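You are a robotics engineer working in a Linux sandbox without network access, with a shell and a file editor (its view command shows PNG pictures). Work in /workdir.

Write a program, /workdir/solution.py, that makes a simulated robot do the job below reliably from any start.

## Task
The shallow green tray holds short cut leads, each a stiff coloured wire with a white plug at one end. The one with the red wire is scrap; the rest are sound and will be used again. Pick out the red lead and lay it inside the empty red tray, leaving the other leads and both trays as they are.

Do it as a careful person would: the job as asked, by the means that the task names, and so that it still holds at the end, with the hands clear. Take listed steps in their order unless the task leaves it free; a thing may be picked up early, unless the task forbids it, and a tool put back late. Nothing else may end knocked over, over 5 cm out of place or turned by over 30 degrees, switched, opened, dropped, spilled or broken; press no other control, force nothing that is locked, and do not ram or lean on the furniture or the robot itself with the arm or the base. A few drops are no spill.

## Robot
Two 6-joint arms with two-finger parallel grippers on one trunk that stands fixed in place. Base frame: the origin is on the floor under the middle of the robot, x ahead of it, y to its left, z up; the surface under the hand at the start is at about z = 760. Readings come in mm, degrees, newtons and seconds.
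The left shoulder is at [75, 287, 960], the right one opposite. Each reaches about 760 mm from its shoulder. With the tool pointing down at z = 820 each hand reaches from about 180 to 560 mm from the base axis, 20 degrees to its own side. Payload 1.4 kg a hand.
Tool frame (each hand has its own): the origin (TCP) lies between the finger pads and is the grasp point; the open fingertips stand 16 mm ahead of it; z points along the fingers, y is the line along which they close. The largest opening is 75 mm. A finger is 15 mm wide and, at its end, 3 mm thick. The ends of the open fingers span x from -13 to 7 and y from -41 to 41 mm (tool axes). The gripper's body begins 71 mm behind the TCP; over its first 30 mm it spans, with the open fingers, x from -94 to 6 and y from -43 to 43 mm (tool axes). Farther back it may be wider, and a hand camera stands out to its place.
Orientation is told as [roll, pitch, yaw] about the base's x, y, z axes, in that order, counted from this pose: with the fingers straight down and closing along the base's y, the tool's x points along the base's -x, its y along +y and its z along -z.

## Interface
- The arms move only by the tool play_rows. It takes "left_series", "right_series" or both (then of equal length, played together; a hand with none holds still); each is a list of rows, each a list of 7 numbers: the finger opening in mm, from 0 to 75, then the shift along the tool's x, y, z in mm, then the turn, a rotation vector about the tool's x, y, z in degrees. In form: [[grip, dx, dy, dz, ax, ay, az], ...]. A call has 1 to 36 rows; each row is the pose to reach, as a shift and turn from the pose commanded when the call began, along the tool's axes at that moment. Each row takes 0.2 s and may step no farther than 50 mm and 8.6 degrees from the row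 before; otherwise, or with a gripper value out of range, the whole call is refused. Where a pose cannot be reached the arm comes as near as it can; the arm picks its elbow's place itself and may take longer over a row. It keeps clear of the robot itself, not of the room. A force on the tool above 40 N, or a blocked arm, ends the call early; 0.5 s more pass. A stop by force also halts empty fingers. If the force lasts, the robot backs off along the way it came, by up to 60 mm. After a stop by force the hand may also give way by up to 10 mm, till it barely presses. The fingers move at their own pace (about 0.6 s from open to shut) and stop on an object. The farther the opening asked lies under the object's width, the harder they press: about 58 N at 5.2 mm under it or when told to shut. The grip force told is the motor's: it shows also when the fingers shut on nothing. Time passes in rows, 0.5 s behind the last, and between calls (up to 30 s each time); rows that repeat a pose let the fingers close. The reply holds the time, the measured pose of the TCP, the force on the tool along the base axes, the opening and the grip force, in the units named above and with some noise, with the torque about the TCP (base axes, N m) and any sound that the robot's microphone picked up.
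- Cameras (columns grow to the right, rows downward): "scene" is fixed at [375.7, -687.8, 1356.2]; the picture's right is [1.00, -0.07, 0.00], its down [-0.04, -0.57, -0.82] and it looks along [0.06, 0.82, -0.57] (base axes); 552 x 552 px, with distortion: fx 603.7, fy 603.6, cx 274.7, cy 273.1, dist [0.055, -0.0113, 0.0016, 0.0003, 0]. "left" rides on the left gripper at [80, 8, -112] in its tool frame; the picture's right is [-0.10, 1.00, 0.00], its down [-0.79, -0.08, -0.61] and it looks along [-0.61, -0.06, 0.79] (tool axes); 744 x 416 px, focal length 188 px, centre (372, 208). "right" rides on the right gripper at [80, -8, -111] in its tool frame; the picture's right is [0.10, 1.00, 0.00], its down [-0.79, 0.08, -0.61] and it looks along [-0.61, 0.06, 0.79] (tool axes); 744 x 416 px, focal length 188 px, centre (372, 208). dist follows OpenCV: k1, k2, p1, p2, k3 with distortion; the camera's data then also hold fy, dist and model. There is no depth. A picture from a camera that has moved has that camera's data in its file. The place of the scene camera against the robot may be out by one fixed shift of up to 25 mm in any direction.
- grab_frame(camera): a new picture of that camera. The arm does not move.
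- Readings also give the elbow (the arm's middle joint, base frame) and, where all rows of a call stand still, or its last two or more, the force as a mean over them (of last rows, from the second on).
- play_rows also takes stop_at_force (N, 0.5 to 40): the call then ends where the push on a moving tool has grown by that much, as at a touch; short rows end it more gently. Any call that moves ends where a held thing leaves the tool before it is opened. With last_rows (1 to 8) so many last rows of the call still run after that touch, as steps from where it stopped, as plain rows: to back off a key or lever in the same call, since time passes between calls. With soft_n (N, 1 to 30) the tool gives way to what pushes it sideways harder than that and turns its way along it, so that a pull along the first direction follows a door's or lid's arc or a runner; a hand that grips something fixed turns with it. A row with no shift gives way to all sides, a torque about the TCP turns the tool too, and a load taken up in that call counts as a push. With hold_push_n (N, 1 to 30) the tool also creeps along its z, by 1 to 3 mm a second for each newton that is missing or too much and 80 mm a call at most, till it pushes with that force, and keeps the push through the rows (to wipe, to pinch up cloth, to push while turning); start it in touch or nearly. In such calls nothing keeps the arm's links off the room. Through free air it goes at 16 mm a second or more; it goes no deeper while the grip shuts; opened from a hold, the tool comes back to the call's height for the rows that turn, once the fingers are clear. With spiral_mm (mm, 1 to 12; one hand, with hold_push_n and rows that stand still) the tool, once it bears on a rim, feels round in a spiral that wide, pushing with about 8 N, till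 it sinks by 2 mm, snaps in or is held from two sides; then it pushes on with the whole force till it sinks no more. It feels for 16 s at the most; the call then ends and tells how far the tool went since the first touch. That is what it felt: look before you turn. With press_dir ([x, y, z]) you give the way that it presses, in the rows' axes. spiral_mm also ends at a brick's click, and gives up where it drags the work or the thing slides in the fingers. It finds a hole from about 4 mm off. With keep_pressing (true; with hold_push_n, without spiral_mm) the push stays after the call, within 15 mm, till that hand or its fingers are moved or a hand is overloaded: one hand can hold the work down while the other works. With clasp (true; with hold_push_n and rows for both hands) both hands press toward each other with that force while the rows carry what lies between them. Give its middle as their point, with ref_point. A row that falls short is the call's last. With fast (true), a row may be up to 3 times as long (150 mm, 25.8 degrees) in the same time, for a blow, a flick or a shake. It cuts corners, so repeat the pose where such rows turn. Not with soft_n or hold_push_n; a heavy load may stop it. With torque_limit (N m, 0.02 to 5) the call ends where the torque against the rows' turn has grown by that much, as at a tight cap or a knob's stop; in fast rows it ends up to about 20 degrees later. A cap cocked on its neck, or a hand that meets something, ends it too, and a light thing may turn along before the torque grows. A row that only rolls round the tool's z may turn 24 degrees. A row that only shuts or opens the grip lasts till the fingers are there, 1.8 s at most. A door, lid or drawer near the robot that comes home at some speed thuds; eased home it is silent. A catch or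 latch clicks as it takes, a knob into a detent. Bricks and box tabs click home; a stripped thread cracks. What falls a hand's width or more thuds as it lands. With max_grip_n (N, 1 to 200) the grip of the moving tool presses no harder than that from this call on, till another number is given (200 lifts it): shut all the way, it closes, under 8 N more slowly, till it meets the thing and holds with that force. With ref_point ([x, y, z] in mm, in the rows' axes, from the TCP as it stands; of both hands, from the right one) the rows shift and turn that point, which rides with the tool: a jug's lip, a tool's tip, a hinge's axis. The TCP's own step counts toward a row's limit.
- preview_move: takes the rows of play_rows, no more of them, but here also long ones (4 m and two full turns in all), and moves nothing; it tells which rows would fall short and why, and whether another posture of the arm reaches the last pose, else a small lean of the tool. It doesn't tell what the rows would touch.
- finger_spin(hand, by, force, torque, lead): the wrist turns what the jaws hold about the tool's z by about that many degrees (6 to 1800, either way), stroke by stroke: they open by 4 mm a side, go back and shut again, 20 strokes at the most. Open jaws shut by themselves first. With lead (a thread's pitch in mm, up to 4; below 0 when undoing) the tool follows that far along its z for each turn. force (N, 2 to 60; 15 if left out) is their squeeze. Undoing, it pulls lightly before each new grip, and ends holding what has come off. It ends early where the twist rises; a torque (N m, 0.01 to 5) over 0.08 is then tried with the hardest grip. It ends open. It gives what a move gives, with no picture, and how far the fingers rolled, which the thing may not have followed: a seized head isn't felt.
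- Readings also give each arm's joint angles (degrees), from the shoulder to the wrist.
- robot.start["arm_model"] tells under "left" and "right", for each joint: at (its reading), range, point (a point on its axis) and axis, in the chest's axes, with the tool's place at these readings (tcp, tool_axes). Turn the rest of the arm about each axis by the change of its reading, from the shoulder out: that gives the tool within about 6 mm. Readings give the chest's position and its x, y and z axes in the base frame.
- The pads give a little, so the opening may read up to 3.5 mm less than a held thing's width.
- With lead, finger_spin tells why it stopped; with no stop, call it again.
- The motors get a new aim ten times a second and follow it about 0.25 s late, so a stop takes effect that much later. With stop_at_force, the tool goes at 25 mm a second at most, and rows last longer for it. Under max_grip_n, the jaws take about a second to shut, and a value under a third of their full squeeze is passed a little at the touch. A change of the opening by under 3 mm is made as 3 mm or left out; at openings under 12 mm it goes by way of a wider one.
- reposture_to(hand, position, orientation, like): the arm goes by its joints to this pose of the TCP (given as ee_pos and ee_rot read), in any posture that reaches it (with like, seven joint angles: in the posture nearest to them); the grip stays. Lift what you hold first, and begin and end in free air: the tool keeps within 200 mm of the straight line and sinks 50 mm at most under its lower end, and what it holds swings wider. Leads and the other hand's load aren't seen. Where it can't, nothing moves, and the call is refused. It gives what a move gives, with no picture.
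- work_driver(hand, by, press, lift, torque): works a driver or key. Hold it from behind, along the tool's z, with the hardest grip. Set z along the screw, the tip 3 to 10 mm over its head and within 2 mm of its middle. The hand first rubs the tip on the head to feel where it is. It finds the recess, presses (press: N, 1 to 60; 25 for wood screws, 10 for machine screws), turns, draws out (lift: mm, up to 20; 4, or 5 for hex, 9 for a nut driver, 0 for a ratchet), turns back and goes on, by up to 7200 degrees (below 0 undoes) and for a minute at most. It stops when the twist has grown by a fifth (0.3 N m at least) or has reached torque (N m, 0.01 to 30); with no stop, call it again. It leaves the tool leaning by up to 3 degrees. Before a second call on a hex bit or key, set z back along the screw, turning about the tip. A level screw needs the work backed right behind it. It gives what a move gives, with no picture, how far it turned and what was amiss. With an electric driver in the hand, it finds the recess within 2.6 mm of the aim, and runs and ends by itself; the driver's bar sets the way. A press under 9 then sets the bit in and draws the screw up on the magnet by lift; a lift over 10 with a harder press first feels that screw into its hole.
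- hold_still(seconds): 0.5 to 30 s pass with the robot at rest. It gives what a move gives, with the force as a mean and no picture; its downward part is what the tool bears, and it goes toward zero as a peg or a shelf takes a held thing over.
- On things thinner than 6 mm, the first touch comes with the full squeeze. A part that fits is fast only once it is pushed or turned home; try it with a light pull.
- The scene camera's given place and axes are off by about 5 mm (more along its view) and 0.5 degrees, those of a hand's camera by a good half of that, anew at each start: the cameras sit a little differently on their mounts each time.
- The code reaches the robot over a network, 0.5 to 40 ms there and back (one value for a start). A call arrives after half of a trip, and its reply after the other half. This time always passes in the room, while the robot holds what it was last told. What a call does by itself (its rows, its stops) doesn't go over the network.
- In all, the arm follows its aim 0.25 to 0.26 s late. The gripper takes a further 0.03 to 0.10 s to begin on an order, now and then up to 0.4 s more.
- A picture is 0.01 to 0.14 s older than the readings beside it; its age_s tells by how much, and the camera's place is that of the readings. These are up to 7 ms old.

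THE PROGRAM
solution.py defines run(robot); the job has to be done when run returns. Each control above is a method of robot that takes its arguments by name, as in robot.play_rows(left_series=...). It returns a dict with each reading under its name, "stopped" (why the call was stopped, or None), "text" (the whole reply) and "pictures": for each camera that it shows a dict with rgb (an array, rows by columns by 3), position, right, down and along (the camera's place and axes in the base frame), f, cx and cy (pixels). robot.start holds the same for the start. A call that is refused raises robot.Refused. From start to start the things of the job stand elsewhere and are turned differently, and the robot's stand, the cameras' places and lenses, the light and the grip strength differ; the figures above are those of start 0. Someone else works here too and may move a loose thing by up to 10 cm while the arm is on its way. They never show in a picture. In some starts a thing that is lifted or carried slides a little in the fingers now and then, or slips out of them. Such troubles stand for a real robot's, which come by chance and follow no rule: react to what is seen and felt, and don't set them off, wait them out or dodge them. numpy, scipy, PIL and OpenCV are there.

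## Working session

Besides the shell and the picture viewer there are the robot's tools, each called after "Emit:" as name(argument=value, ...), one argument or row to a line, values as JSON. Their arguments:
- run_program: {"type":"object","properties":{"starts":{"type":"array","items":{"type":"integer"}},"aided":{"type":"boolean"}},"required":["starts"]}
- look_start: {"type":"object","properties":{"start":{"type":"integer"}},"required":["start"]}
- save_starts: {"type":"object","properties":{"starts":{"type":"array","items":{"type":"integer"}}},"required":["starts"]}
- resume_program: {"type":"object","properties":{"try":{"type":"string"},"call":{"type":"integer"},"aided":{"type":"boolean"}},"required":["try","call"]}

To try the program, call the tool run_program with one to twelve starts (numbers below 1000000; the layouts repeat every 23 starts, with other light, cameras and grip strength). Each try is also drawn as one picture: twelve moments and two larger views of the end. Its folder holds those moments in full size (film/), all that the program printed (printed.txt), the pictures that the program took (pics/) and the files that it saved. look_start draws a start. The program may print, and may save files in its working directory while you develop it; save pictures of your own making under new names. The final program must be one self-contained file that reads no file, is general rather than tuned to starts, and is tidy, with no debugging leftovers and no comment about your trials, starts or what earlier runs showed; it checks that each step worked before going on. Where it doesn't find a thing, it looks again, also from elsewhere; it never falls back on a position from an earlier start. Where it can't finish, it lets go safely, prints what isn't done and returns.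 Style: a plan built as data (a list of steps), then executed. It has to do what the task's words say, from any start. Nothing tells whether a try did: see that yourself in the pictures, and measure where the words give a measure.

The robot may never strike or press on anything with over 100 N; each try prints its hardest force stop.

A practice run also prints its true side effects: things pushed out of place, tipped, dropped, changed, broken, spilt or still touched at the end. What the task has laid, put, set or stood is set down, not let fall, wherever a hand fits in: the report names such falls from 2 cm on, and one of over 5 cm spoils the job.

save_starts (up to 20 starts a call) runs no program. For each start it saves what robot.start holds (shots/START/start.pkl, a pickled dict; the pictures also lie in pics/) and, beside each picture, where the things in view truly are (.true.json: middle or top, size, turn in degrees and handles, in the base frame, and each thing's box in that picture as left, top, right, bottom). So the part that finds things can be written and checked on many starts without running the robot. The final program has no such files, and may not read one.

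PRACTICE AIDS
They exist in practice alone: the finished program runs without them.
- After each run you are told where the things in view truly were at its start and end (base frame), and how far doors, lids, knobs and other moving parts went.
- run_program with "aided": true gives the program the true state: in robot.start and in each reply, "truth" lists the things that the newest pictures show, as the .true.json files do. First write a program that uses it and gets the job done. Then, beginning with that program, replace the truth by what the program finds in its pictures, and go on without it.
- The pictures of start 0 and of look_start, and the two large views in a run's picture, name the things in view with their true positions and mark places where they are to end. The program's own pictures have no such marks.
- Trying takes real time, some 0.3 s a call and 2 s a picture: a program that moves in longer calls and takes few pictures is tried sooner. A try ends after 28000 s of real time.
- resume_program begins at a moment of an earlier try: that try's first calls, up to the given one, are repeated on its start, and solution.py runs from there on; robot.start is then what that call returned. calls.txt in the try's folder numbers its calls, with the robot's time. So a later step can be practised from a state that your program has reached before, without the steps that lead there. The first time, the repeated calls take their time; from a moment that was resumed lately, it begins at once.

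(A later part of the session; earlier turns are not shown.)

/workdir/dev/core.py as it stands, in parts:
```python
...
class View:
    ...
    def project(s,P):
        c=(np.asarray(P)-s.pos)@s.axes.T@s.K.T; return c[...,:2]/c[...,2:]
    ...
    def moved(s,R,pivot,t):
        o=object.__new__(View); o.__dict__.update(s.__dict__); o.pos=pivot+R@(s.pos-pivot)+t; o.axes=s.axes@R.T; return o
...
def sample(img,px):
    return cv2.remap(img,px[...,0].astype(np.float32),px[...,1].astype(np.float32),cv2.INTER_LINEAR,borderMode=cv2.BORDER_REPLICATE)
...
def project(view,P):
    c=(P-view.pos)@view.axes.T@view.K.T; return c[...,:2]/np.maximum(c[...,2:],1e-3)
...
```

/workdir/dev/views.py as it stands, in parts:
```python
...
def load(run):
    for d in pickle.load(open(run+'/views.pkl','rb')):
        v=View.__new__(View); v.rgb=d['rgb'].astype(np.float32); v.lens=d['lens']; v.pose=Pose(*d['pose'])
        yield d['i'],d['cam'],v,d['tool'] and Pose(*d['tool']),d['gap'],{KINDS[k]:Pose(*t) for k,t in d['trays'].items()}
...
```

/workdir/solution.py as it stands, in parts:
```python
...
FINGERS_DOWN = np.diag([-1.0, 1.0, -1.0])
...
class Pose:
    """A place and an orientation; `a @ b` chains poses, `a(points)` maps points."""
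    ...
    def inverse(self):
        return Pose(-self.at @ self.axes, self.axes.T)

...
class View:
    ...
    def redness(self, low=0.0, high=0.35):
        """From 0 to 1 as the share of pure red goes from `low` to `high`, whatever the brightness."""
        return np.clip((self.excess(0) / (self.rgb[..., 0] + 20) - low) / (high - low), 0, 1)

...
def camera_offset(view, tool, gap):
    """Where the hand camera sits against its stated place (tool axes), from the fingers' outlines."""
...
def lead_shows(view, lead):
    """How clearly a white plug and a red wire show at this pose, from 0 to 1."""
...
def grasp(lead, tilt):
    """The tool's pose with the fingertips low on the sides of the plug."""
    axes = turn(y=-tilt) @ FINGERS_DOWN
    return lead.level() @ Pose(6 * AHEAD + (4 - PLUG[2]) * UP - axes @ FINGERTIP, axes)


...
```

View /workdir/runs/008_start1/film.png

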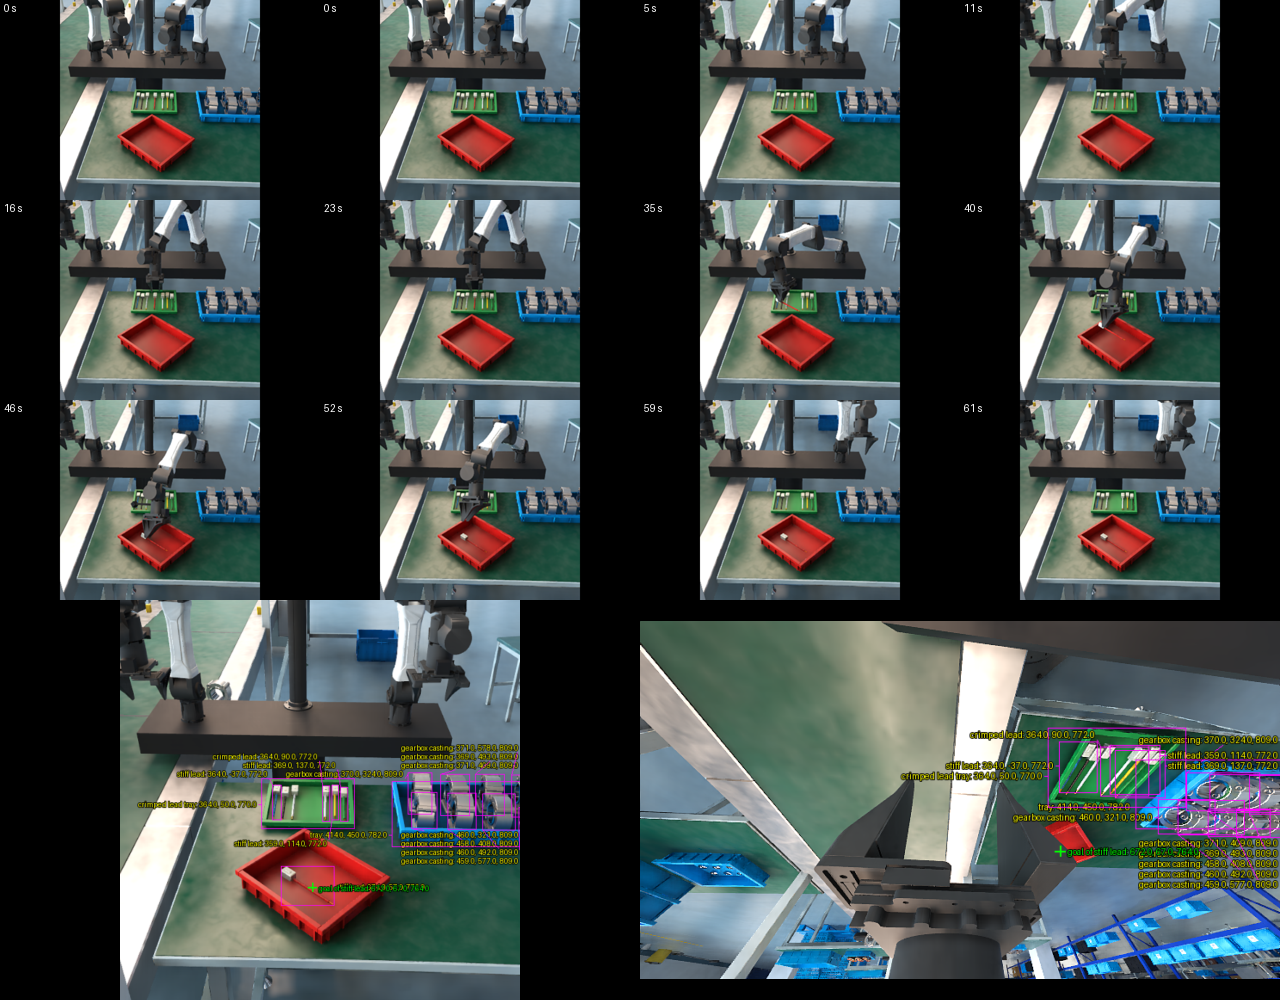

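Emit:
run_program(
  starts=[46,49,50,52,53,54,55,57,58,59],
)

```text
start 46: the program ran to its end; ended at 54 s after 34 calls; force stops 0; side effects: none; picture: runs/009_start46/film.png
truly, at the start (base frame, mm): stiff lead middle [450.0, -59.0, 772.0], turned 0.0 degrees; red reject tray top [670.0, -59.0, 764.0], turned 90.0 degrees; stiff lead middle [450.0, -146.0, 772.0], turned 0.0 degrees; stiff lead middle [458.0, -123.0, 772.0], turned 0.0 degrees; crimped lead middle [450.0, -99.0, 772.0], turned 0.0 degrees; stiff lead middle [445.0, 5.0, 772.0], turned 0.0 degrees; stiff lead middle [455.0, 28.0, 772.0], turned 0.0 degrees; crimped lead middle [450.0, -19.0, 772.0], turned 0.0 degrees; crimped lead tray middle [450.0, -59.0, 770.0], turned 0.0 degrees; gearbox casting middle [456.0, 215.0, 809.0], turned 87.0 degrees; gearbox casting middle [457.0, 300.0, 809.0], turned 93.0 degrees; gearbox casting middle [546.0, 212.0, 809.0], turned 84.0 degrees; red reject tray middle [670.0, -59.0, 782.0], turned 90.0 degrees; gearbox casting middle [544.0, 299.0, 809.0], turned 85.0 degrees; gearbox casting middle [455.0, 384.0, 809.0], turned 86.0 degrees; tray middle [500.0, 341.0, 782.0], turned 90.0 degrees
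truly, at the end (base frame, mm): stiff lead middle [684.0, -63.0, 772.0], turned 33.0 degrees; red reject tray top [670.0, -59.0, 764.0], turned 90.0 degrees; gearbox casting middle [455.0, 384.0, 809.0], turned 86.0 degrees; gearbox casting middle [457.0, 300.0, 809.0], turned 93.0 degrees; gearbox casting middle [456.0, 215.0, 809.0], turned 87.0 degrees; gearbox casting middle [457.0, 469.0, 809.0], turned 85.0 degrees; tray middle [500.0, 341.0, 782.0], turned 90.0 degrees; stiff lead middle [450.0, -146.0, 772.0], turned 0.0 degrees; gearbox casting middle [544.0, 299.0, 809.0], turned 85.0 degrees; gearbox casting middle [546.0, 383.0, 809.0], turned 90.0 degrees; stiff lead middle [458.0, -123.0, 772.0], turned 0.0 degrees; gearbox casting middle [545.0, 468.0, 809.0], turned 95.0 degrees; gearbox casting middle [546.0, 212.0, 809.0], turned 84.0 degrees; crimped lead middle [450.0, -99.0, 772.0], turned 0.0 degrees; crimped lead tray middle [450.0, -59.0, 770.0], turned 0.0 degrees; stiff lead middle [455.0, 28.0, 772.0], turned 0.0 degrees
Done: the red lead lies in the red tray.

start 49: the program ran to its end; ended at 50 s after 30 calls; force stops 0; side effects: none; picture: runs/009_start49/film.png
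truly, at the start (base frame, mm): stiff lead middle [450.0, -161.0, 772.0], turned 0.0 degrees; red reject tray top [677.0, -186.0, 764.0], turned -89.0 degrees; stiff lead middle [450.0, -248.0, 772.0], turned 0.0 degrees; stiff lead middle [458.0, -225.0, 772.0], turned 0.0 degrees; crimped lead middle [450.0, -201.0, 772.0], turned 0.0 degrees; gearbox casting middle [456.0, 113.0, 809.0], turned 87.0 degrees; crimped lead tray middle [450.0, -161.0, 770.0], turned 0.0 degrees; crimped lead middle [450.0, -121.0, 772.0], turned 0.0 degrees; stiff lead middle [455.0, -74.0, 772.0], turned 0.0 degrees; stiff lead middle [445.0, -97.0, 772.0], turned 0.0 degrees; gearbox casting middle [457.0, 198.0, 809.0], turned 93.0 degrees; gearbox casting middle [546.0, 110.0, 809.0], turned 84.0 degrees; gearbox casting middle [455.0, 282.0, 809.0], turned 86.0 degrees; gearbox casting middle [544.0, 197.0, 809.0], turned 85.0 degrees; tray middle [500.0, 239.0, 782.0], turned 90.0 degrees; gearbox casting middle [546.0, 281.0, 809.0], turned 90.0 degrees
truly, at the end (base frame, mm): stiff lead middle [694.0, -195.0, 772.0], turned 45.0 degrees; red reject tray top [677.0, -186.0, 764.0], turned -89.0 degrees; gearbox casting middle [457.0, 367.0, 809.0], turned 85.0 degrees; gearbox casting middle [455.0, 282.0, 809.0], turned 86.0 degrees; stiff lead middle [450.0, -248.0, 772.0], turned 0.0 degrees; stiff lead middle [458.0, -225.0, 772.0], turned 0.0 degrees; gearbox casting middle [457.0, 198.0, 809.0], turned 93.0 degrees; crimped lead middle [450.0, -201.0, 772.0], turned 0.0 degrees; tray middle [500.0, 239.0, 782.0], turned 90.0 degrees; gearbox casting middle [545.0, 366.0, 809.0], turned 95.0 degrees; gearbox casting middle [546.0, 281.0, 809.0], turned 90.0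 degrees; gearbox casting middle [456.0, 113.0, 809.0], turned 87.0 degrees; crimped lead tray middle [450.0, -161.0, 770.0], turned 0.0 degrees; crimped lead middle [450.0, -121.0, 772.0], turned 0.0 degrees; gearbox casting middle [544.0, 197.0, 809.0], turned 85.0 degrees; stiff lead middle [445.0, -97.0, 772.0], turned 0.0 degrees
Done: the red lead lies in the red tray.

start 50: the program ran to its end; ended at 52 s after 33 calls; force stops 0; side effects: none; picture: runs/009_start50/film.png
truly, at the start (base frame, mm): stiff lead middle [450.0, 199.0, 772.0], turned 0.0 degrees; red reject tray top [670.0, 199.0, 764.0], turned 90.0 degrees; stiff lead middle [455.0, 286.0, 772.0], turned 0.0 degrees; stiff lead middle [445.0, 263.0, 772.0], turned 0.0 degrees; gearbox casting middle [456.0, 473.0, 809.0], turned 87.0 degrees; crimped lead middle [450.0, 239.0, 772.0], turned 0.0 degrees; stiff lead middle [450.0, 112.0, 772.0], turned 0.0 degrees; crimped lead tray middle [450.0, 199.0, 770.0], turned 0.0 degrees; stiff lead middle [458.0, 135.0, 772.0], turned 0.0 degrees; crimped lead middle [450.0, 159.0, 772.0], turned 0.0 degrees; gearbox casting middle [546.0, 470.0, 809.0], turned 84.0 degrees; gearbox casting middle [457.0, 558.0, 809.0], turned 93.0 degrees; gearbox casting middle [544.0, 557.0, 809.0], turned 85.0 degrees; tray middle [500.0, 599.0, 782.0], turned 90.0 degrees; gearbox casting middle [455.0, 642.0, 809.0], turned 86.0 degrees; gearbox casting middle [546.0, 641.0, 809.0], turned 90.0 degrees
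truly, at the end (base frame, mm): stiff lead middle [687.0, 206.0, 772.0], turned -37.0 degrees; red reject tray top [669.0, 199.0, 764.0], turned 90.0 degrees; stiff lead middle [445.0, 263.0, 772.0], turned 0.0 degrees; stiff lead middle [455.0, 286.0, 772.0], turned 0.0 degrees; crimped lead middle [450.0, 239.0, 772.0], turned 0.0 degrees; gearbox casting middle [456.0, 473.0, 809.0], turned 87.0 degrees; crimped lead middle [450.0, 159.0, 772.0], turned 0.0 degrees; crimped lead tray middle [450.0, 199.0, 770.0], turned 0.0 degrees; stiff lead middle [458.0, 135.0, 772.0], turned 0.0 degrees; gearbox casting middle [457.0, 558.0, 809.0], turned 93.0 degrees; stiff lead middle [450.0, 112.0, 772.0], turned 0.0 degrees; gearbox casting middle [546.0, 470.0, 809.0], turned 84.0 degrees; gearbox casting middle [544.0, 557.0, 809.0], turned 85.0 degrees; gearbox casting middle [455.0, 642.0, 809.0], turned 86.0 degrees; tray middle [500.0, 599.0, 782.0], turned 90.0 degrees
  ! call 26 left hand out of reach, approached as far as the arm can: row 1 (row 1: the arm can't take that pose from this posture
Done: the red lead lies in the red tray.

start 52: the program ran to its end; ended at 51 s after 31 calls; force stops 0; side effects: none; picture: runs/009_start52/film.png
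truly, at the start (base frame, mm): stiff lead middle [450.0, 47.0, 772.0], turned 0.0 degrees; red reject tray top [721.0, 11.0, 764.0], turned 90.0 degrees; stiff lead middle [450.0, -40.0, 772.0], turned 0.0 degrees; stiff lead middle [458.0, -17.0, 772.0], turned 0.0 degrees; crimped lead middle [450.0, 7.0, 772.0], turned 0.0 degrees; stiff lead middle [445.0, 111.0, 772.0], turned 0.0 degrees; stiff lead middle [455.0, 134.0, 772.0], turned 0.0 degrees; crimped lead middle [450.0, 87.0, 772.0], turned 0.0 degrees; crimped lead tray middle [450.0, 47.0, 770.0], turned 0.0 degrees; gearbox casting middle [456.0, 321.0, 809.0], turned 87.0 degrees; gearbox casting middle [457.0, 406.0, 809.0], turned 93.0 degrees; gearbox casting middle [546.0, 318.0, 809.0], turned 84.0 degrees; gearbox casting middle [544.0, 405.0, 809.0], turned 85.0 degrees; gearbox casting middle [455.0, 490.0, 809.0], turned 86.0 degrees; tray middle [500.0, 447.0, 782.0], turned 90.0 degrees
truly, at the end (base frame, mm): stiff lead middle [732.0, 47.0, 772.0], turned -9.0 degrees; red reject tray top [721.0, 11.0, 764.0], turned 90.0 degrees; gearbox casting middle [456.0, 321.0, 809.0], turned 87.0 degrees; gearbox casting middle [457.0, 406.0, 809.0], turned 93.0 degrees; gearbox casting middle [455.0, 490.0, 809.0], turned 86.0 degrees; gearbox casting middle [546.0, 318.0, 809.0], turned 84.0 degrees; tray middle [500.0, 447.0, 782.0], turned 90.0 degrees; stiff lead middle [455.0, 134.0, 772.0], turned 0.0 degrees; gearbox casting middle [544.0, 405.0, 809.0], turned 85.0 degrees; stiff lead middle [445.0, 111.0, 772.0], turned 0.0 degrees; crimped lead middle [450.0, 87.0, 772.0], turned 0.0 degrees; gearbox casting middle [546.0, 489.0, 809.0], turned 90.0 degrees; stiff lead middle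 [450.0, -40.0, 772.0], turned 0.0 degrees; gearbox casting middle [545.0, 574.0, 809.0], turned 95.0 degrees; crimped lead tray middle [450.0, 47.0, 770.0], turned 0.0 degrees; stiff lead middle [458.0, -17.0, 772.0], turned 0.0 degrees
Done: the red lead lies in the red tray.

start 53: the program ran to its end; ended at 48 s after 30 calls; force stops 0; side effects: none; picture: runs/009_start53/film.png
truly, at the start (base frame, mm): stiff lead middle [400.0, 114.0, 772.0], turned 0.0 degrees; red reject tray top [615.0, 96.0, 764.0], turned 91.0 degrees; stiff lead middle [405.0, 201.0, 772.0], turned 0.0 degrees; stiff lead middle [395.0, 178.0, 772.0], turned 0.0 degrees; crimped lead middle [400.0, 154.0, 772.0], turned 0.0 degrees; gearbox casting middle [406.0, 388.0, 809.0], turned 87.0 degrees; stiff lead middle [400.0, 27.0, 772.0], turned 0.0 degrees; crimped lead tray middle [400.0, 114.0, 770.0], turned 0.0 degrees; stiff lead middle [408.0, 50.0, 772.0], turned 0.0 degrees; crimped lead middle [400.0, 74.0, 772.0], turned 0.0 degrees; gearbox casting middle [496.0, 385.0, 809.0], turned 84.0 degrees; gearbox casting middle [407.0, 473.0, 809.0], turned 93.0 degrees; gearbox casting middle [494.0, 472.0, 809.0], turned 85.0 degrees; tray middle [450.0, 514.0, 782.0], turned 90.0 degrees; red reject tray middle [615.0, 96.0, 782.0], turned 91.0 degrees; gearbox casting middle [405.0, 557.0, 809.0], turned 86.0 degrees
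truly, at the end (base frame, mm): stiff lead middle [622.0, 106.0, 772.0], turned -41.0 degrees; red reject tray top [615.0, 96.0, 764.0], turned 91.0 degrees; gearbox casting middle [406.0, 388.0, 809.0], turned 87.0 degrees; gearbox casting middle [407.0, 473.0, 809.0], turned 93.0 degrees; stiff lead middle [405.0, 201.0, 772.0], turned 0.0 degrees; stiff lead middle [395.0, 178.0, 772.0], turned 0.0 degrees; gearbox casting middle [496.0, 385.0, 809.0], turned 84.0 degrees; crimped lead middle [400.0, 154.0, 772.0], turned 0.0 degrees; gearbox casting middle [405.0, 557.0, 809.0], turned 86.0 degrees; gearbox casting middle [494.0, 472.0, 809.0], turned 85.0 degrees; tray middle [450.0, 514.0, 782.0], turned 90.0 degrees; crimped lead tray middle [400.0, 114.0, 770.0], turned 0.0 degrees; crimped lead middle [400.0, 74.0, 772.0], turned 0.0 degrees; gearbox casting middle [496.0, 556.0, 809.0], turned 90.0 degrees; stiff lead middle [408.0, 50.0, 772.0], turned 0.0 degrees; stiff lead middle [400.0, 27.0, 772.0], turned 0.0 degrees
Done: the red lead lies in the red tray.

start 54: the program ran to its end; ended at 47 s after 28 calls; force stops 0; side effects: none; picture: runs/009_start54/film.png
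truly, at the start (base frame, mm): stiff lead middle [500.0, 139.0, 772.0], turned 0.0 degrees; red reject tray top [765.0, 151.0, 764.0], turned 100.0 degrees; stiff lead middle [505.0, 226.0, 772.0], turned 0.0 degrees; stiff lead middle [495.0, 203.0, 772.0], turned 0.0 degrees; crimped lead middle [500.0, 179.0, 772.0], turned 0.0 degrees; stiff lead middle [500.0, 52.0, 772.0], turned 0.0 degrees; gearbox casting middle [506.0, 413.0, 809.0], turned 87.0 degrees; stiff lead middle [508.0, 75.0, 772.0], turned 0.0 degrees; crimped lead middle [500.0, 99.0, 772.0], turned 0.0 degrees; crimped lead tray middle [500.0, 139.0, 770.0], turned 0.0 degrees; gearbox casting middle [507.0, 498.0, 809.0], turned 93.0 degrees; gearbox casting middle [596.0, 410.0, 809.0], turned 84.0 degrees; gearbox casting middle [594.0, 497.0, 809.0], turned 85.0 degrees; gearbox casting middle [505.0, 582.0, 809.0], turned 86.0 degrees; tray middle [550.0, 539.0, 782.0], turned 90.0 degrees; gearbox casting middle [596.0, 581.0, 809.0], turned 90.0 degrees
truly, at the end (base frame, mm): stiff lead middle [766.0, 191.0, 772.0], turned 1.0 degrees; red reject tray top [765.0, 151.0, 764.0], turned 100.0 degrees; gearbox casting middle [506.0, 413.0, 809.0], turned 87.0 degrees; stiff lead middle [505.0, 226.0, 772.0], turned 0.0 degrees; stiff lead middle [495.0, 203.0, 772.0], turned 0.0 degrees; crimped lead middle [500.0, 179.0, 772.0], turned 0.0 degrees; gearbox casting middle [507.0, 498.0, 809.0], turned 93.0 degrees; crimped lead middle [500.0, 99.0, 772.0], turned 0.0 degrees; crimped lead tray middle [500.0, 139.0, 770.0], turned 0.0 degrees; gearbox casting middle [596.0, 410.0, 809.0], turned 84.0 degrees; gearbox casting middle [505.0, 582.0, 809.0], turned 86.0 degrees;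 stiff lead middle [508.0, 75.0, 772.0], turned 0.0 degrees; gearbox casting middle [594.0, 497.0, 809.0], turned 85.0 degrees; stiff lead middle [500.0, 52.0, 772.0], turned 0.0 degrees; tray middle [550.0, 539.0, 782.0], turned 90.0 degrees
Done: the red lead lies in the red tray.

start 55: the program ran to its end; ended at 51 s after 30 calls; force stops 0; side effects: none; picture: runs/009_start55/film.png
truly, at the start (base frame, mm): stiff lead middle [450.0, 82.0, 772.0], turned 0.0 degrees; red reject tray top [666.0, 104.0, 764.0], turned 90.0 degrees; stiff lead middle [455.0, 169.0, 772.0], turned 0.0 degrees; stiff lead middle [445.0, 146.0, 772.0], turned 0.0 degrees; crimped lead middle [450.0, 122.0, 772.0], turned 0.0 degrees; stiff lead middle [450.0, -5.0, 772.0], turned 0.0 degrees; gearbox casting middle [456.0, 356.0, 809.0], turned 87.0 degrees; stiff lead middle [458.0, 18.0, 772.0], turned 0.0 degrees; crimped lead middle [450.0, 42.0, 772.0], turned 0.0 degrees; crimped lead tray middle [450.0, 82.0, 770.0], turned 0.0 degrees; gearbox casting middle [457.0, 441.0, 809.0], turned 93.0 degrees; gearbox casting middle [546.0, 353.0, 809.0], turned 84.0 degrees; gearbox casting middle [544.0, 440.0, 809.0], turned 85.0 degrees; tray middle [500.0, 482.0, 782.0], turned 90.0 degrees; gearbox casting middle [455.0, 525.0, 809.0], turned 86.0 degrees; gearbox casting middle [546.0, 524.0, 809.0], turned 90.0 degrees
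truly, at the end (base frame, mm): stiff lead middle [685.0, 115.0, 772.0], turned -48.0 degrees; red reject tray top [666.0, 104.0, 764.0], turned 90.0 degrees; gearbox casting middle [456.0, 356.0, 809.0], turned 87.0 degrees; gearbox casting middle [457.0, 441.0, 809.0], turned 93.0 degrees; stiff lead middle [455.0, 169.0, 772.0], turned 0.0 degrees; gearbox casting middle [455.0, 525.0, 809.0], turned 86.0 degrees; stiff lead middle [445.0, 146.0, 772.0], turned 0.0 degrees; gearbox casting middle [546.0, 353.0, 809.0], turned 84.0 degrees; crimped lead middle [450.0, 122.0, 772.0], turned 0.0 degrees; tray middle [500.0, 482.0, 782.0], turned 90.0 degrees; gearbox casting middle [544.0, 440.0, 809.0], turned 85.0 degrees; gearbox casting middle [546.0, 524.0, 809.0], turned 90.0 degrees; crimped lead tray middle [450.0, 82.0, 770.0], turned 0.0 degrees; crimped lead middle [450.0, 42.0, 772.0], turned 0.0 degrees; stiff lead middle [458.0, 18.0, 772.0], turned 0.0 degrees; stiff lead middle [450.0, -5.0, 772.0], turned 0.0 degrees
Done: the red lead lies in the red tray.

start 57: the program ran to its end; ended at 53 s after 34 calls; force stops 0; side effects: none; picture: runs/009_start57/film.png
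truly, at the start (base frame, mm): stiff lead middle [450.0, 71.0, 772.0], turned 0.0 degrees; red reject tray top [705.0, 92.0, 764.0], turned 174.0 degrees; stiff lead middle [450.0, -16.0, 772.0], turned 0.0 degrees; stiff lead middle [458.0, 7.0, 772.0], turned 0.0 degrees; crimped lead middle [450.0, 31.0, 772.0], turned 0.0 degrees; stiff lead middle [445.0, 135.0, 772.0], turned 0.0 degrees; stiff lead middle [455.0, 158.0, 772.0], turned 0.0 degrees; crimped lead middle [450.0, 111.0, 772.0], turned 0.0 degrees; crimped lead tray middle [450.0, 71.0, 770.0], turned 0.0 degrees; gearbox casting middle [456.0, 345.0, 809.0], turned 87.0 degrees; gearbox casting middle [457.0, 430.0, 809.0], turned 93.0 degrees; gearbox casting middle [546.0, 342.0, 809.0], turned 84.0 degrees; gearbox casting middle [544.0, 429.0, 809.0], turned 85.0 degrees; gearbox casting middle [455.0, 514.0, 809.0], turned 86.0 degrees; tray middle [500.0, 471.0, 782.0], turned 90.0 degrees
truly, at the end (base frame, mm): stiff lead middle [719.0, 115.0, 772.0], turned -6.0 degrees; red reject tray top [704.0, 92.0, 764.0], turned 174.0 degrees; gearbox casting middle [456.0, 345.0, 809.0], turned 87.0 degrees; gearbox casting middle [457.0, 430.0, 809.0], turned 93.0 degrees; gearbox casting middle [455.0, 514.0, 809.0], turned 86.0 degrees; stiff lead middle [455.0, 158.0, 772.0], turned 0.0 degrees; stiff lead middle [445.0, 135.0, 772.0], turned 0.0 degrees; gearbox casting middle [546.0, 342.0, 809.0], turned 84.0 degrees; tray middle [500.0, 471.0, 782.0], turned 90.0 degrees; gearbox casting middle [544.0, 429.0, 809.0], turned 85.0 degrees; crimped lead middle [450.0, 111.0, 772.0], turned 0.0 degrees; gearbox casting middle [457.0, 599.0, 809.0], turned 85.0 degrees; gearbox casting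 middle [546.0, 513.0, 809.0], turned 90.0 degrees; crimped lead tray middle [450.0, 71.0, 770.0], turned 0.0 degrees; crimped lead middle [450.0, 31.0, 772.0], turned 0.0 degrees; stiff lead middle [450.0, -16.0, 772.0], turned 0.0 degrees
  ! call 27 left hand out of reach, approached as far as the arm can: row 1 (row 1: the arm can't take that pose from this posture
Done: the red lead lies in the red tray.

start 58: the program ran to its end; ended at 53 s after 31 calls; force stops 0; side effects: none; picture: runs/009_start58/film.png
truly, at the start (base frame, mm): stiff lead middle [450.0, 89.0, 772.0], turned 0.0 degrees; red reject tray top [670.0, 89.0, 764.0], turned 90.0 degrees; stiff lead middle [450.0, 2.0, 772.0], turned 0.0 degrees; stiff lead middle [458.0, 25.0, 772.0], turned 0.0 degrees; crimped lead middle [450.0, 49.0, 772.0], turned 0.0 degrees; stiff lead middle [445.0, 153.0, 772.0], turned 0.0 degrees; stiff lead middle [455.0, 176.0, 772.0], turned 0.0 degrees; crimped lead middle [450.0, 129.0, 772.0], turned 0.0 degrees; crimped lead tray middle [450.0, 89.0, 770.0], turned 0.0 degrees; gearbox casting middle [456.0, 363.0, 809.0], turned 87.0 degrees; gearbox casting middle [546.0, 360.0, 809.0], turned 84.0 degrees; gearbox casting middle [457.0, 448.0, 809.0], turned 93.0 degrees; gearbox casting middle [544.0, 447.0, 809.0], turned 85.0 degrees; gearbox casting middle [455.0, 532.0, 809.0], turned 86.0 degrees; tray middle [500.0, 489.0, 782.0], turned 90.0 degrees
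truly, at the end (base frame, mm): stiff lead middle [688.0, 98.0, 772.0], turned -47.0 degrees; red reject tray top [670.0, 89.0, 764.0], turned 90.0 degrees; gearbox casting middle [456.0, 363.0, 809.0], turned 87.0 degrees; gearbox casting middle [457.0, 448.0, 809.0], turned 93.0 degrees; stiff lead middle [455.0, 176.0, 772.0], turned 0.0 degrees; stiff lead middle [445.0, 153.0, 772.0], turned 0.0 degrees; gearbox casting middle [455.0, 532.0, 809.0], turned 86.0 degrees; gearbox casting middle [546.0, 360.0, 809.0], turned 84.0 degrees; crimped lead middle [450.0, 129.0, 772.0], turned 0.0 degrees; gearbox casting middle [544.0, 447.0, 809.0], turned 85.0 degrees; tray middle [500.0, 489.0, 782.0], turned 90.0 degrees; gearbox casting middle [457.0, 617.0, 809.0], turned 85.0 degrees; crimped lead tray middle [450.0, 89.0, 770.0], turned 0.0 degrees; gearbox casting middle [546.0, 531.0, 809.0], turned 90.0 degrees; crimped lead middle [450.0, 49.0, 772.0], turned 0.0 degrees; stiff lead middle [458.0, 25.0, 772.0], turned 0.0 degrees
Done: the red lead lies in the red tray.

start 59: the program ran to its end; ended at 52 s after 29 calls; force stops 0; side effects: none; picture: runs/009_start59/film.png
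truly, at the start (base frame, mm): stiff lead middle [400.0, 53.0, 772.0], turned 0.0 degrees; red reject tray top [636.0, 40.0, 764.0], turned -91.0 degrees; gearbox casting middle [406.0, 327.0, 809.0], turned 87.0 degrees; stiff lead middle [405.0, 140.0, 772.0], turned 0.0 degrees; stiff lead middle [395.0, 117.0, 772.0], turned 0.0 degrees; crimped lead middle [400.0, 93.0, 772.0], turned 0.0 degrees; gearbox casting middle [496.0, 324.0, 809.0], turned 84.0 degrees; gearbox casting middle [407.0, 412.0, 809.0], turned 93.0 degrees; stiff lead middle [400.0, -34.0, 772.0], turned 0.0 degrees; stiff lead middle [408.0, -11.0, 772.0], turned 0.0 degrees; crimped lead tray middle [400.0, 53.0, 770.0], turned 0.0 degrees; crimped lead middle [400.0, 13.0, 772.0], turned 0.0 degrees; gearbox casting middle [494.0, 411.0, 809.0], turned 85.0 degrees; tray middle [450.0, 453.0, 782.0], turned 90.0 degrees; gearbox casting middle [405.0, 496.0, 809.0], turned 86.0 degrees; gearbox casting middle [496.0, 495.0, 809.0], turned 90.0 degrees
truly, at the end (base frame, mm): stiff lead middle [648.0, 52.0, 772.0], turned -50.0 degrees; red reject tray top [635.0, 39.0, 764.0], turned -91.0 degrees; gearbox casting middle [406.0, 327.0, 809.0], turned 87.0 degrees; gearbox casting middle [407.0, 412.0, 809.0], turned 93.0 degrees; gearbox casting middle [405.0, 496.0, 809.0], turned 86.0 degrees; gearbox casting middle [496.0, 324.0, 809.0], turned 84.0 degrees; gearbox casting middle [494.0, 411.0, 809.0], turned 85.0 degrees; tray middle [450.0, 453.0, 782.0], turned 90.0 degrees; stiff lead middle [405.0, 140.0, 772.0], turned 0.0 degrees; stiff lead middle [395.0, 117.0, 772.0], turned 0.0 degrees; gearbox casting middle [496.0, 495.0, 809.0], turned 90.0 degrees; crimped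 lead middle [400.0, 93.0, 772.0], turned 0.0 degrees; gearbox casting middle [495.0, 580.0, 809.0], turned 95.0 degrees; stiff lead middle [400.0, -34.0, 772.0], turned 0.0 degrees; crimped lead tray middle [400.0, 53.0, 770.0], turned 0.0 degrees; stiff lead middle [408.0, -11.0, 772.0], turned 0.0 degrees
Done: the red lead lies in the red tray.
```

```bash
cd /workdir && for s in 59 57 50; do echo "== $s"; sed -n '/-- carry/,$p' runs/009_start$s/trace.txt | cut -c1-170; done; cat dev/calls.py; python3 dev/calls.py runs/009_start59 18 27
```

```text
== 59
-- carry it over the red tray 29.1
  placing (-10.8, array([614.,  94., 773.]), array([-48.,   0.,  10.]))
  hand red tray (array([637.,  44.]), 91, array([-1.1,  1.8, -2.1]), 0.55)
  placing (-11.5, array([616.,  95., 773.]), array([-48.,   0.,  10.]))
  hand red tray (array([636.,  41.]), 91, array([-0.7,  1.9, -1.9]), 0.53)
-- set it down 34.2
  lower [-2.9  0.  -0.5] [-7.2, 3.9, 0.8]
-- let go 38.0
-- see that it lies in the red tray 41.0
  hand red tray (array([637.,  44.]), 91, array([-3. ,  2.1, -1.3]), 0.6)
  lead quality 0.59
  lie 0.5 0.54 -3 -3
  lead [612.   97.2 772. ] -49.8
-- get the hand clear 45.1
Done: the red lead lies in the red tray.
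== 57
-- carry it over the red tray 27.5
  placing (-5.5, array([655., 109., 772.]), array([-8.,  0.,  0.]))
  hand red tray (array([706.,  88.]), 174, array([-6. , -0.5,  2.9]), 0.56)
  placing (-6.0, array([661., 117., 772.]), array([-8.,  0.,  0.]))
  hand red tray (array([707.,  89.]), 174, array([-6.3, -0.5,  3. ]), 0.55)
-- set it down 33.4
  lower [3.8 1.9 4. ] [0.7, -1.1, 0.9]
  lower [4.8 0.5 1.9] [6.4, -2.2, 0.9]
  lower [3.8 0.3 2. ] [3.0, -0.5, 2.2]
  lower [ 1.8 -0.5  1.5] [-2.9, 1.8, 0.4]
-- let go 39.9
  ! call 27 left hand out of reach, approached as far as the arm can: row 1 (row 1: the arm can't take that pose from this posture; short by 0.0 mm and 3.0 degrees)
-- see that it lies in the red tray 44.4
  hand red tray (array([702.,  82.]), 173, array([-5.3, -0.6,  2.6]), 0.52)
  lead quality 0.45
  lie 0.41 0.42 0 -1
  lead [662.2 110.3 772. ] -8.0
-- get the hand clear 47.2
Done: the red lead lies in the red tray.
== 50
-- carry it over the red tray 24.6
  placing (-10.4, array([647., 241., 773.]), array([-48.,   0.,  10.]))
  hand red tray (array([678., 206.]), 93, array([-9.4,  0.3,  2.3]), 0.56)
  placing (-12.7, array([656., 249., 774.]), array([-48.,  -4.,  10.]))
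  hand red tray (array([672., 198.]), 92, array([-9.2,  0.8,  2.6]), 0.53)
  placing (-10.9, array([650., 241., 773.]), array([-48.,   0.,  10.]))
  hand red tray (array([672., 198.]), 92, array([-5.8,  1.9,  2.2]), 0.57)
-- set it down 31.0
  lower [ 5.1  1.5 13.7] [-13.0, 0.7, -0.1]
  lower [ 4.8 -1.2  3.6] [2.2, 0.2, 2.0]
  lower [ 3.9 -1.   3.4] [-0.1, -0.3, 0.6]
  lower [3.5 1.2 2.9] [-11.6, 0.3, 1.5]
-- let go 38.1
  ! call 26 left hand out of reach, approached as far as the arm can: row 1 (row 1: the arm can't take that pose from this posture; short by 0.0 mm and 4.0 degrees)
-- see that it lies in the red tray 43.0
  hand red tray (array([673., 201.]), 92, array([-6.1,  0.9,  2.7]), 0.57)
  lead quality 0.51
  lie 0.48 0.49 -5 -1
  lead [645.8 238.7 772. ] -35.9
-- get the hand clear 46.4
Done: the red lead lies in the red tray.
import sys,pickle,numpy as np
np.set_printoptions(suppress=True,precision=1,linewidth=200,legacy='1.25')
L=pickle.load(open(sys.argv[1]+'/log.pkl','rb'))
a,b=(int(sys.argv[2]),int(sys.argv[3])) if len(sys.argv)>2 else (1,999)
for i,(n,kw,r) in enumerate(L):
    if not a<=i<=b: continue
    if n=='grab_frame': print(i,'frame',kw['camera']); continue
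    h='left' if 'left_series' in kw else 'right'
    if n!='play_rows': print(i,n,r['text'][:300]); continue
    s=kw[h+'_series']
    print(i,h[0],'t',r['time_s'],len(s),np.array(s[-1]),'->',np.array(r[h+'_ee_pos']),np.array(r[h+'_ee_rot']),'F',np.array(r[h+'_ft_force']),'g',r[h+'_finger_gap'],'STOP' if r['stopped'] else '',{k:v for k,v in kw.items() if 'series' not in k} or '')
18 l t 32.5 14 [   0.  -213.1   47.6  130.8   27.2   -0.2   43.2] -> [595.7 112.9 855.8] [ -2.9 -34.1 -46.4] F [-8.5  0.6 -0.4] g 17.2  
19 frame left
20 l t 34.2 3 [ 0.  -4.3  1.4 21.3 -8.1  2.2  5.2] -> [609.  102.4 845.5] [  8.5 -32.3 -52.2] F [-0.4  0.   1.1] g 17.2  
21 frame left
22 l t 38.0 14 [  0.   22.3 -14.9  57.1   0.1   0.4   0.4] -> [610.9  90.7 783.2] [  8.7 -31.5 -53. ] F [-7.2  3.9  0.8] g 17.2  {'stop_at_force': 25.0}
23 l t 39.3 4 [30.  0.  0.  0.  0.  0.  0.] -> [613.1  90.9 783.9] [  9.  -31.7 -53.1] F [-3.   1.1  1. ] g 30.4  
24 l t 41.0 6 [ 30.  -19.6  10.4 -53.    0.1  -0.   -0.5] -> [602.7  98.9 820.8] [  7.8 -30.4 -52.2] F [ 2.9 -1.8 -1.2] g 30.4  
25 l t 42.5 5 [ 30.  -25.    8.2 -42.4   0.    0.    0. ] -> [603.6 100.5 867.7] [  7.5 -30.2 -52. ] F [-0.9 -0.5 -2.7] g 30.4  
26 l t 45.1 10 [ 75.   11.9 -59.3 -80.2 -11.9  15.4 -47.6] -> [522.7  97.3 930.4] [ -2.5 -16.4   0.5] F [ 1.2 -0.2 -0.6] g 74.2  
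27 frame left
```

```bash
cd /workdir && for s in 46 49 50 52 53 54 55 57 58 59; do echo "== $s $(grep -E 'choose (left|right)' runs/009_start$s/trace.txt) q: $(grep -E 'quality' runs/009_start$s/trace.txt | awk '{printf "%s ", $3}') lie: $(grep -E '  lie' runs/009_start$s/trace.txt | awk '{printf "%.2f ", $3-$2}') gap $(grep gap runs/009_start$s/trace.txt)"; done
```

```text
== 46   choose right 36 q: 1.07 1.41 1.16 1.12 1.02 0.5  lie: 0.04 0.05 0.05 0.04 0.01  gap   gap 17.3 32.6
== 49   choose right 32 q: 1.02 0.99 1.11 1.05 0.26  lie: 0.05 0.01 0.01 0.09  gap   gap 17.1 33.1
== 50   choose left 28 q: 0.79 1.38 1.32 1.16 0.51  lie: 0.00 0.02 0.01 0.01  gap   gap 17.2 30.7
== 52   choose left 39 q: 0.55 0.72 1.02 0.6 0.35 0.46  lie: 0.06 0.01 0.01 0.01 0.00  gap   gap 17.3 31.5
== 53   choose left 28 q: 1.01 1.39 1.22 1.06 0.6  lie: 0.00 0.02 0.03 0.02  gap   gap 17.2 30.0
== 54   choose left 39 q: 0.97 1.35 1.03 0.87 0.53  lie: 0.03 0.02 0.05 0.03  gap   gap 17.0 30.5
== 55   choose left 32 q: 0.74 1.27 1.25 1.09 0.81 0.52  lie: 0.03 0.02 0.03 0.02 0.02  gap   gap 16.9 32.1
== 57   choose left 39 q: 0.55 1.29 1.03 0.79 0.58 0.45  lie: 0.03 0.03 0.05 0.01 0.01  gap   gap 17.3 30.5
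== 58   choose left 32 q: 1.01 1.31 1.25 1.11 0.93 0.67  lie: 0.01 0.04 0.05 0.04 0.01  gap   gap 17.1 31.6
== 59   choose left 32 q: 0.36 1.25 1.26 1.05 1.04 0.59  lie: 0.02 0.03 0.01 0.02 0.04  gap   gap 17.2 31.2
```

```bash
cd /workdir && python3 dev/calls.py runs/009_start50 17 31; ls runs/009_start50/pics | grep png | tr '\n' ' '; cat dev/sheet.py; python3 - <<'E'
import pickle,numpy as np
L=pickle.load(open('runs/009_start50/log.pkl','rb'))
for i in range(19,29):
    n,kw,r=L[i]
    if n=='play_rows': print(i,r['left_joint angles'])
print(L[0][2]['arm_model']['left']['range'])
E
```

```text
17 frame left
18 l t 29.6 3 [ 0.  -2.9  6.8 29.  -8.8 -2.4  5.2] -> [649.5 253.3 843.9] [ 12.6 -33.2 -54.1] F [ 8.8 -0.2  0.1] g 17.0  
19 frame left
20 l t 31.0 2 [ 0.  -6.4 -8.6 -5.3 -0.5  3.4  0.8] -> [643.2 243.5 848.7] [ 13.5 -29.9 -54.6] F [-0.1  0.6 -2.1] g 17.0  
21 frame left
22 l t 34.6 13 [ 0.  16.  -9.6 56.6  1.  -0.3 -0.9] -> [657.7 237.2 804. ] [ 13.1 -30.3 -54.4] F [-13.    0.7  -0.1] g 17.0  {'stop_at_force': 25.0}
23 l t 35.9 4 [ 0.   7.9 -7.3 10.   0.7  0.1 -0.7] -> [657.4 234.5 793.9] [ 12.9 -30.8 -53.8] F [2.2 0.2 2. ] g 17.0  {'stop_at_force': 25.0}
24 l t 37.0 3 [ 0.   5.  -3.4  0.7  0.8  0.5 -0. ] -> [656.5 234.7 793.7] [ 12.9 -30.8 -53.9] F [-0.1 -0.3  0.6] g 17.0  {'stop_at_force': 25.0}
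25 l t 38.1 3 [ 0.   4.3 -2.8  0.9  0.7  0.5 -0.1] -> [656.1 236.9 793.2] [ 13.1 -31.  -53.9] F [-11.6   0.3   1.5] g 17.0  {'stop_at_force': 25.0}
26 l t 40.0 4 [30.  0.  0.  0.  0.  0.  0.] -> [658.5 236.5 794.9] [ 13.8 -31.3 -54.2] F [0.3 0.3 0.2] g 30.0  
27 l t 41.7 6 [ 30.  -11.8   5.6 -52.8   1.5   1.   -0.3] -> [628.  241.  822.2] [ 11.8 -29.8 -53.3] F [ 3.  -0.6 -2.2] g 30.0  
28 l t 43.0 4 [ 30.  -17.5  18.7 -15.4  -0.1  -0.6   0.2] -> [646.3 246.9 861.1] [ 12.9 -31.2 -54.2] F [1.2 0.5 0.4] g 30.0  
29 l t 43.9 2 [ 30.   -7.    2.7 -12.7   0.    0.    0. ] -> [643.4 247.4 868.1] [ 12.2 -30.7 -53.8] F [-5.9  0.6 -1.3] g 30.0  
30 l t 46.4 10 [ 75.    5.  -44.3 -78.3 -10.1  13.9 -47.9] -> [573.8 244.8 919.6] [ -2.5 -20.    0.3] F [ 2.7  0.9 -0.5] g 74.8  
31 frame left
000_left.png 000_right.png 000_scene.png 001_scene.png 005_left.png 009_left.png 011_left.png 014_left.png 018_left.png 021_left.png 023_left.png 025_left.png 038_left.png import sys,glob,cv2,numpy as np,os
run=sys.argv[1]; 
fs=sorted(f for f in glob.glob(run+'/pics/*.png') if 'scene' not in f and '/000_' not in f)
if len(sys.argv)>2: fs=[f for f in fs if any(os.path.basename(f).startswith('%03d'%int(a)) for a in sys.argv[2:])]
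ims=[]
for f in fs:
    im=cv2.imread(f)[40:340,172:572].copy(); cv2.putText(im,os.path.basename(f)[:3],(5,20),0,0.7,(0,255,255),2); ims.append(im)
n=4 if len(ims)>6 else 3
while len(ims)%n: ims.append(np.zeros_like(ims[0]))
cv2.imwrite('dev/sheet.png',np.vstack([np.hstack(ims[i:i+n]) for i in range(0,len(ims),n)]))
20 [4.8, 56.9, 0.0, 53.6, 39.3, 77.3, -42.7]
22 [5.2, 64.3, 0.0, 49.6, 35.7, 77.1, -42.1]
23 [5.4, 64.8, 0.0, 51.2, 33.3, 77.0, -41.3]
24 [5.4, 64.4, 0.0, 51.9, 32.9, 76.9, -41.3]
25 [5.1, 63.9, 0.0, 53.1, 32.0, 76.8, -41.4]
26 [5.2, 63.8, 0.0, 53.1, 31.4, 77.0, -41.4]
27 [5.0, 55.0, 0.0, 62.8, 33.0, 76.9, -41.8]
28 [4.0, 56.9, 0.0, 50.9, 41.5, 75.8, -42.7]
[[-148.0, 173.0], [-88.0, 118.0], [0.0, 0.0], [2.0, 175.0], [-88.0, 88.0], [2.0, 178.0], [-118.0, 118.0]]
```

```bash
cd /workdir && cat > dev/t17.py <<'E'
import sys,glob,pickle,cv2,numpy as np
ims=[]
for run in sys.argv[1:]:
    L=pickle.load(open(run+'/log.pkl','rb'))
    g=[i for i,(n,kw,r) in enumerate(L) if 'max_grip_n' in kw][0]
    fr=[i for i,(n,kw,r) in enumerate(L) if n=='grab_frame']
    a=max(i for i in fr if i<g); b=min(i for i in fr if i>g)
    row=[]
    for i in (a,b):
        im=L[i][2]['pictures'][L[i][1]['camera']]['rgb'][60:280,272:472,::-1].copy()
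        cv2.putText(im,run.split('start')[1],(5,20),0,0.6,(0,255,255),2); row.append(im)
    ims.append(np.hstack(row))
while len(ims)%3: ims.append(np.zeros_like(ims[0]))
cv2.imwrite('dev/sheet.png',np.vstack([np.hstack(ims[i:i+3]) for i in range(0,len(ims),3)]))
E
python3 dev/t17.py runs/009_start* runs/008_start{1,5}
```

```text
(no output)
```

View /workdir/dev/sheet.png

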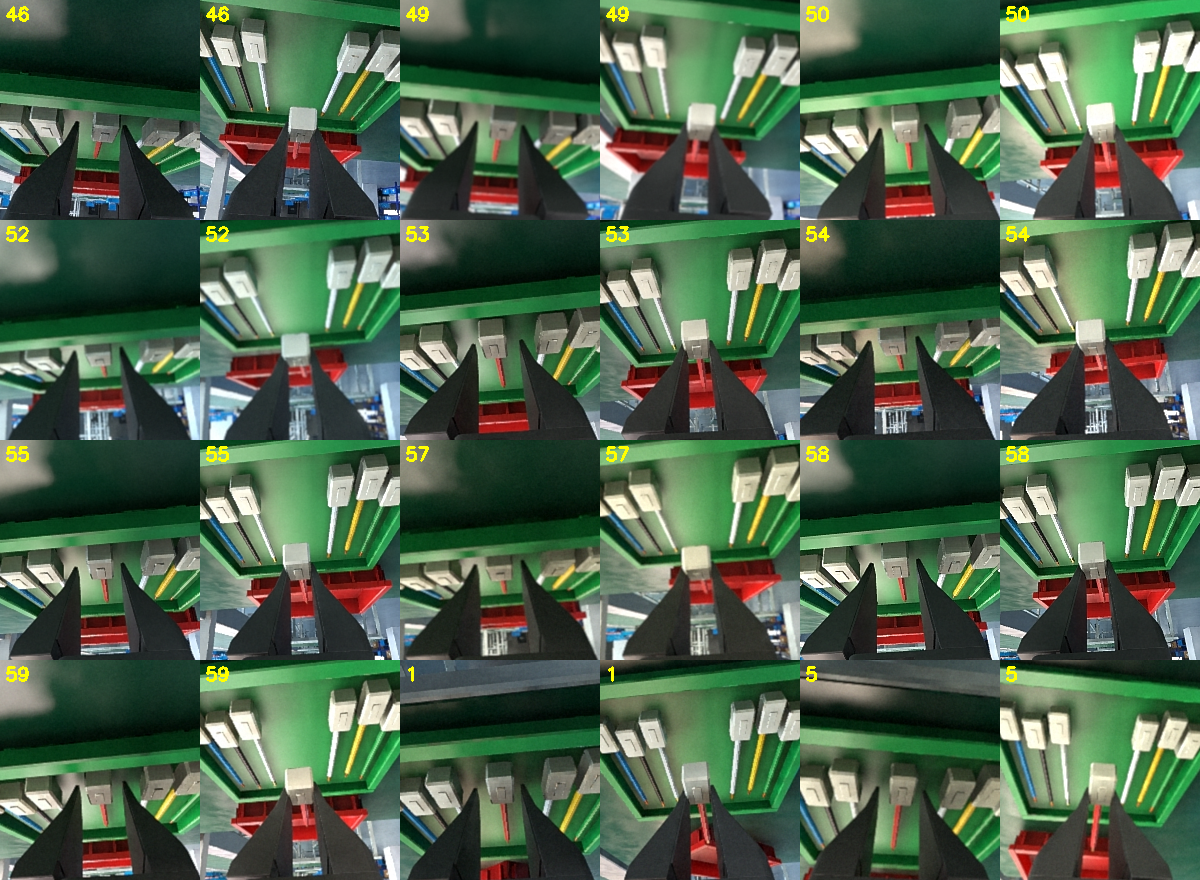

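```bash
cd /workdir && cat > dev/t18.py <<'E'
import sys,glob,pickle,re,cv2,numpy as np
sys.path.insert(0,'.')
from main import *
def wire_redness(view, lead):
    points = [[(x, y, 0) for x in range(35, 85, 5)] for y in range(-8, 9)]
    return sample(view.redness(0.2, 0.4), view.project(lead(points))).mean(1).max()
for run in sys.argv[1:]:
    L=pickle.load(open(run+'/log.pkl','rb'))
    g=[i for i,(n,kw,r) in enumerate(L) if 'max_grip_n' in kw][0]
    fr=[i for i,(n,kw,r) in enumerate(L) if n=='grab_frame' and kw['camera']!='scene']
    a=max(i for i in fr if i<g); h=L[a][1]['camera']
    tilt=int(re.search(r'choose \w+ (\d+)',open(run+'/trace.txt').read()).group(1))
    def rd(i):
        while h+'_ee_pos' not in L[i][2]: i-=1
        r=L[i][2]; return Pose(r[h+'_ee_pos'],Rotation.from_euler('xyz',r[h+'_ee_rot'],degrees=True).as_matrix()@FINGERS_DOWN), r[h+'_finger_gap']
    t0,gap=rd(fr[0]); off,_=camera_offset(View(L[fr[0]][2]['pictures'][h]),t0,gap)
    tool,_=rd(a); v=View(L[a][2]['pictures'][h]).moved(Pose(tool.axes@off))
    lead=tool@grasp(Pose((0,0,0)),tilt).inverse()
    print(run,tilt,[round(float(wire_redness(v,lead@Pose((0,y,0)))),2) for y in (0,40,-40,64,-64)], round(float(lead_shows(v,lead)),2))
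E
python3 dev/t18.py runs/009_start* runs/008_start*
```

```text
runs/009_start46 36 [0.75, 0.0, 0.0, 0.0, 0.0] 0.63
runs/009_start49 32 [0.94, 0.0, 0.0, 0.0, 0.0] 0.65
runs/009_start50 28 [0.99, 0.0, 0.0, 0.0, 0.0] 0.58
runs/009_start52 39 [0.4, 0.0, 0.0, 0.0, 0.0] 0.34
runs/009_start53 28 [1.0, 0.0, 0.0, 0.0, 0.0] 0.47
runs/009_start54 39 [0.83, 0.0, 0.0, 0.0, 0.0] 0.67
runs/009_start55 32 [1.0, 0.0, 0.0, 0.0, 0.0] 0.5
runs/009_start57 39 [0.7, 0.0, 0.0, 0.0, 0.0] 0.61
runs/009_start58 32 [0.98, 0.0, 0.0, 0.0, 0.0] 0.59
runs/009_start59 32 [0.77, 0.0, 0.0, 0.0, 0.0] 0.68
runs/008_start1 20 [1.0, 0.0, 0.0, 0.0, 0.0] 0.8
runs/008_start10 39 [0.55, 0.0, 0.0, 0.0, 0.0] 0.22
runs/008_start14 36 [0.8, 0.0, 0.0, 0.0, 0.0] 0.62
runs/008_start16 20 [1.0, 0.0, 0.0, 0.0, 0.0] 0.13
runs/008_start2 28 [0.9, 0.0, 0.0, 0.0, 0.0] 0.81
runs/008_start5 15 [1.0, 0.0, 0.0, 0.0, 0.0] 0.86
```

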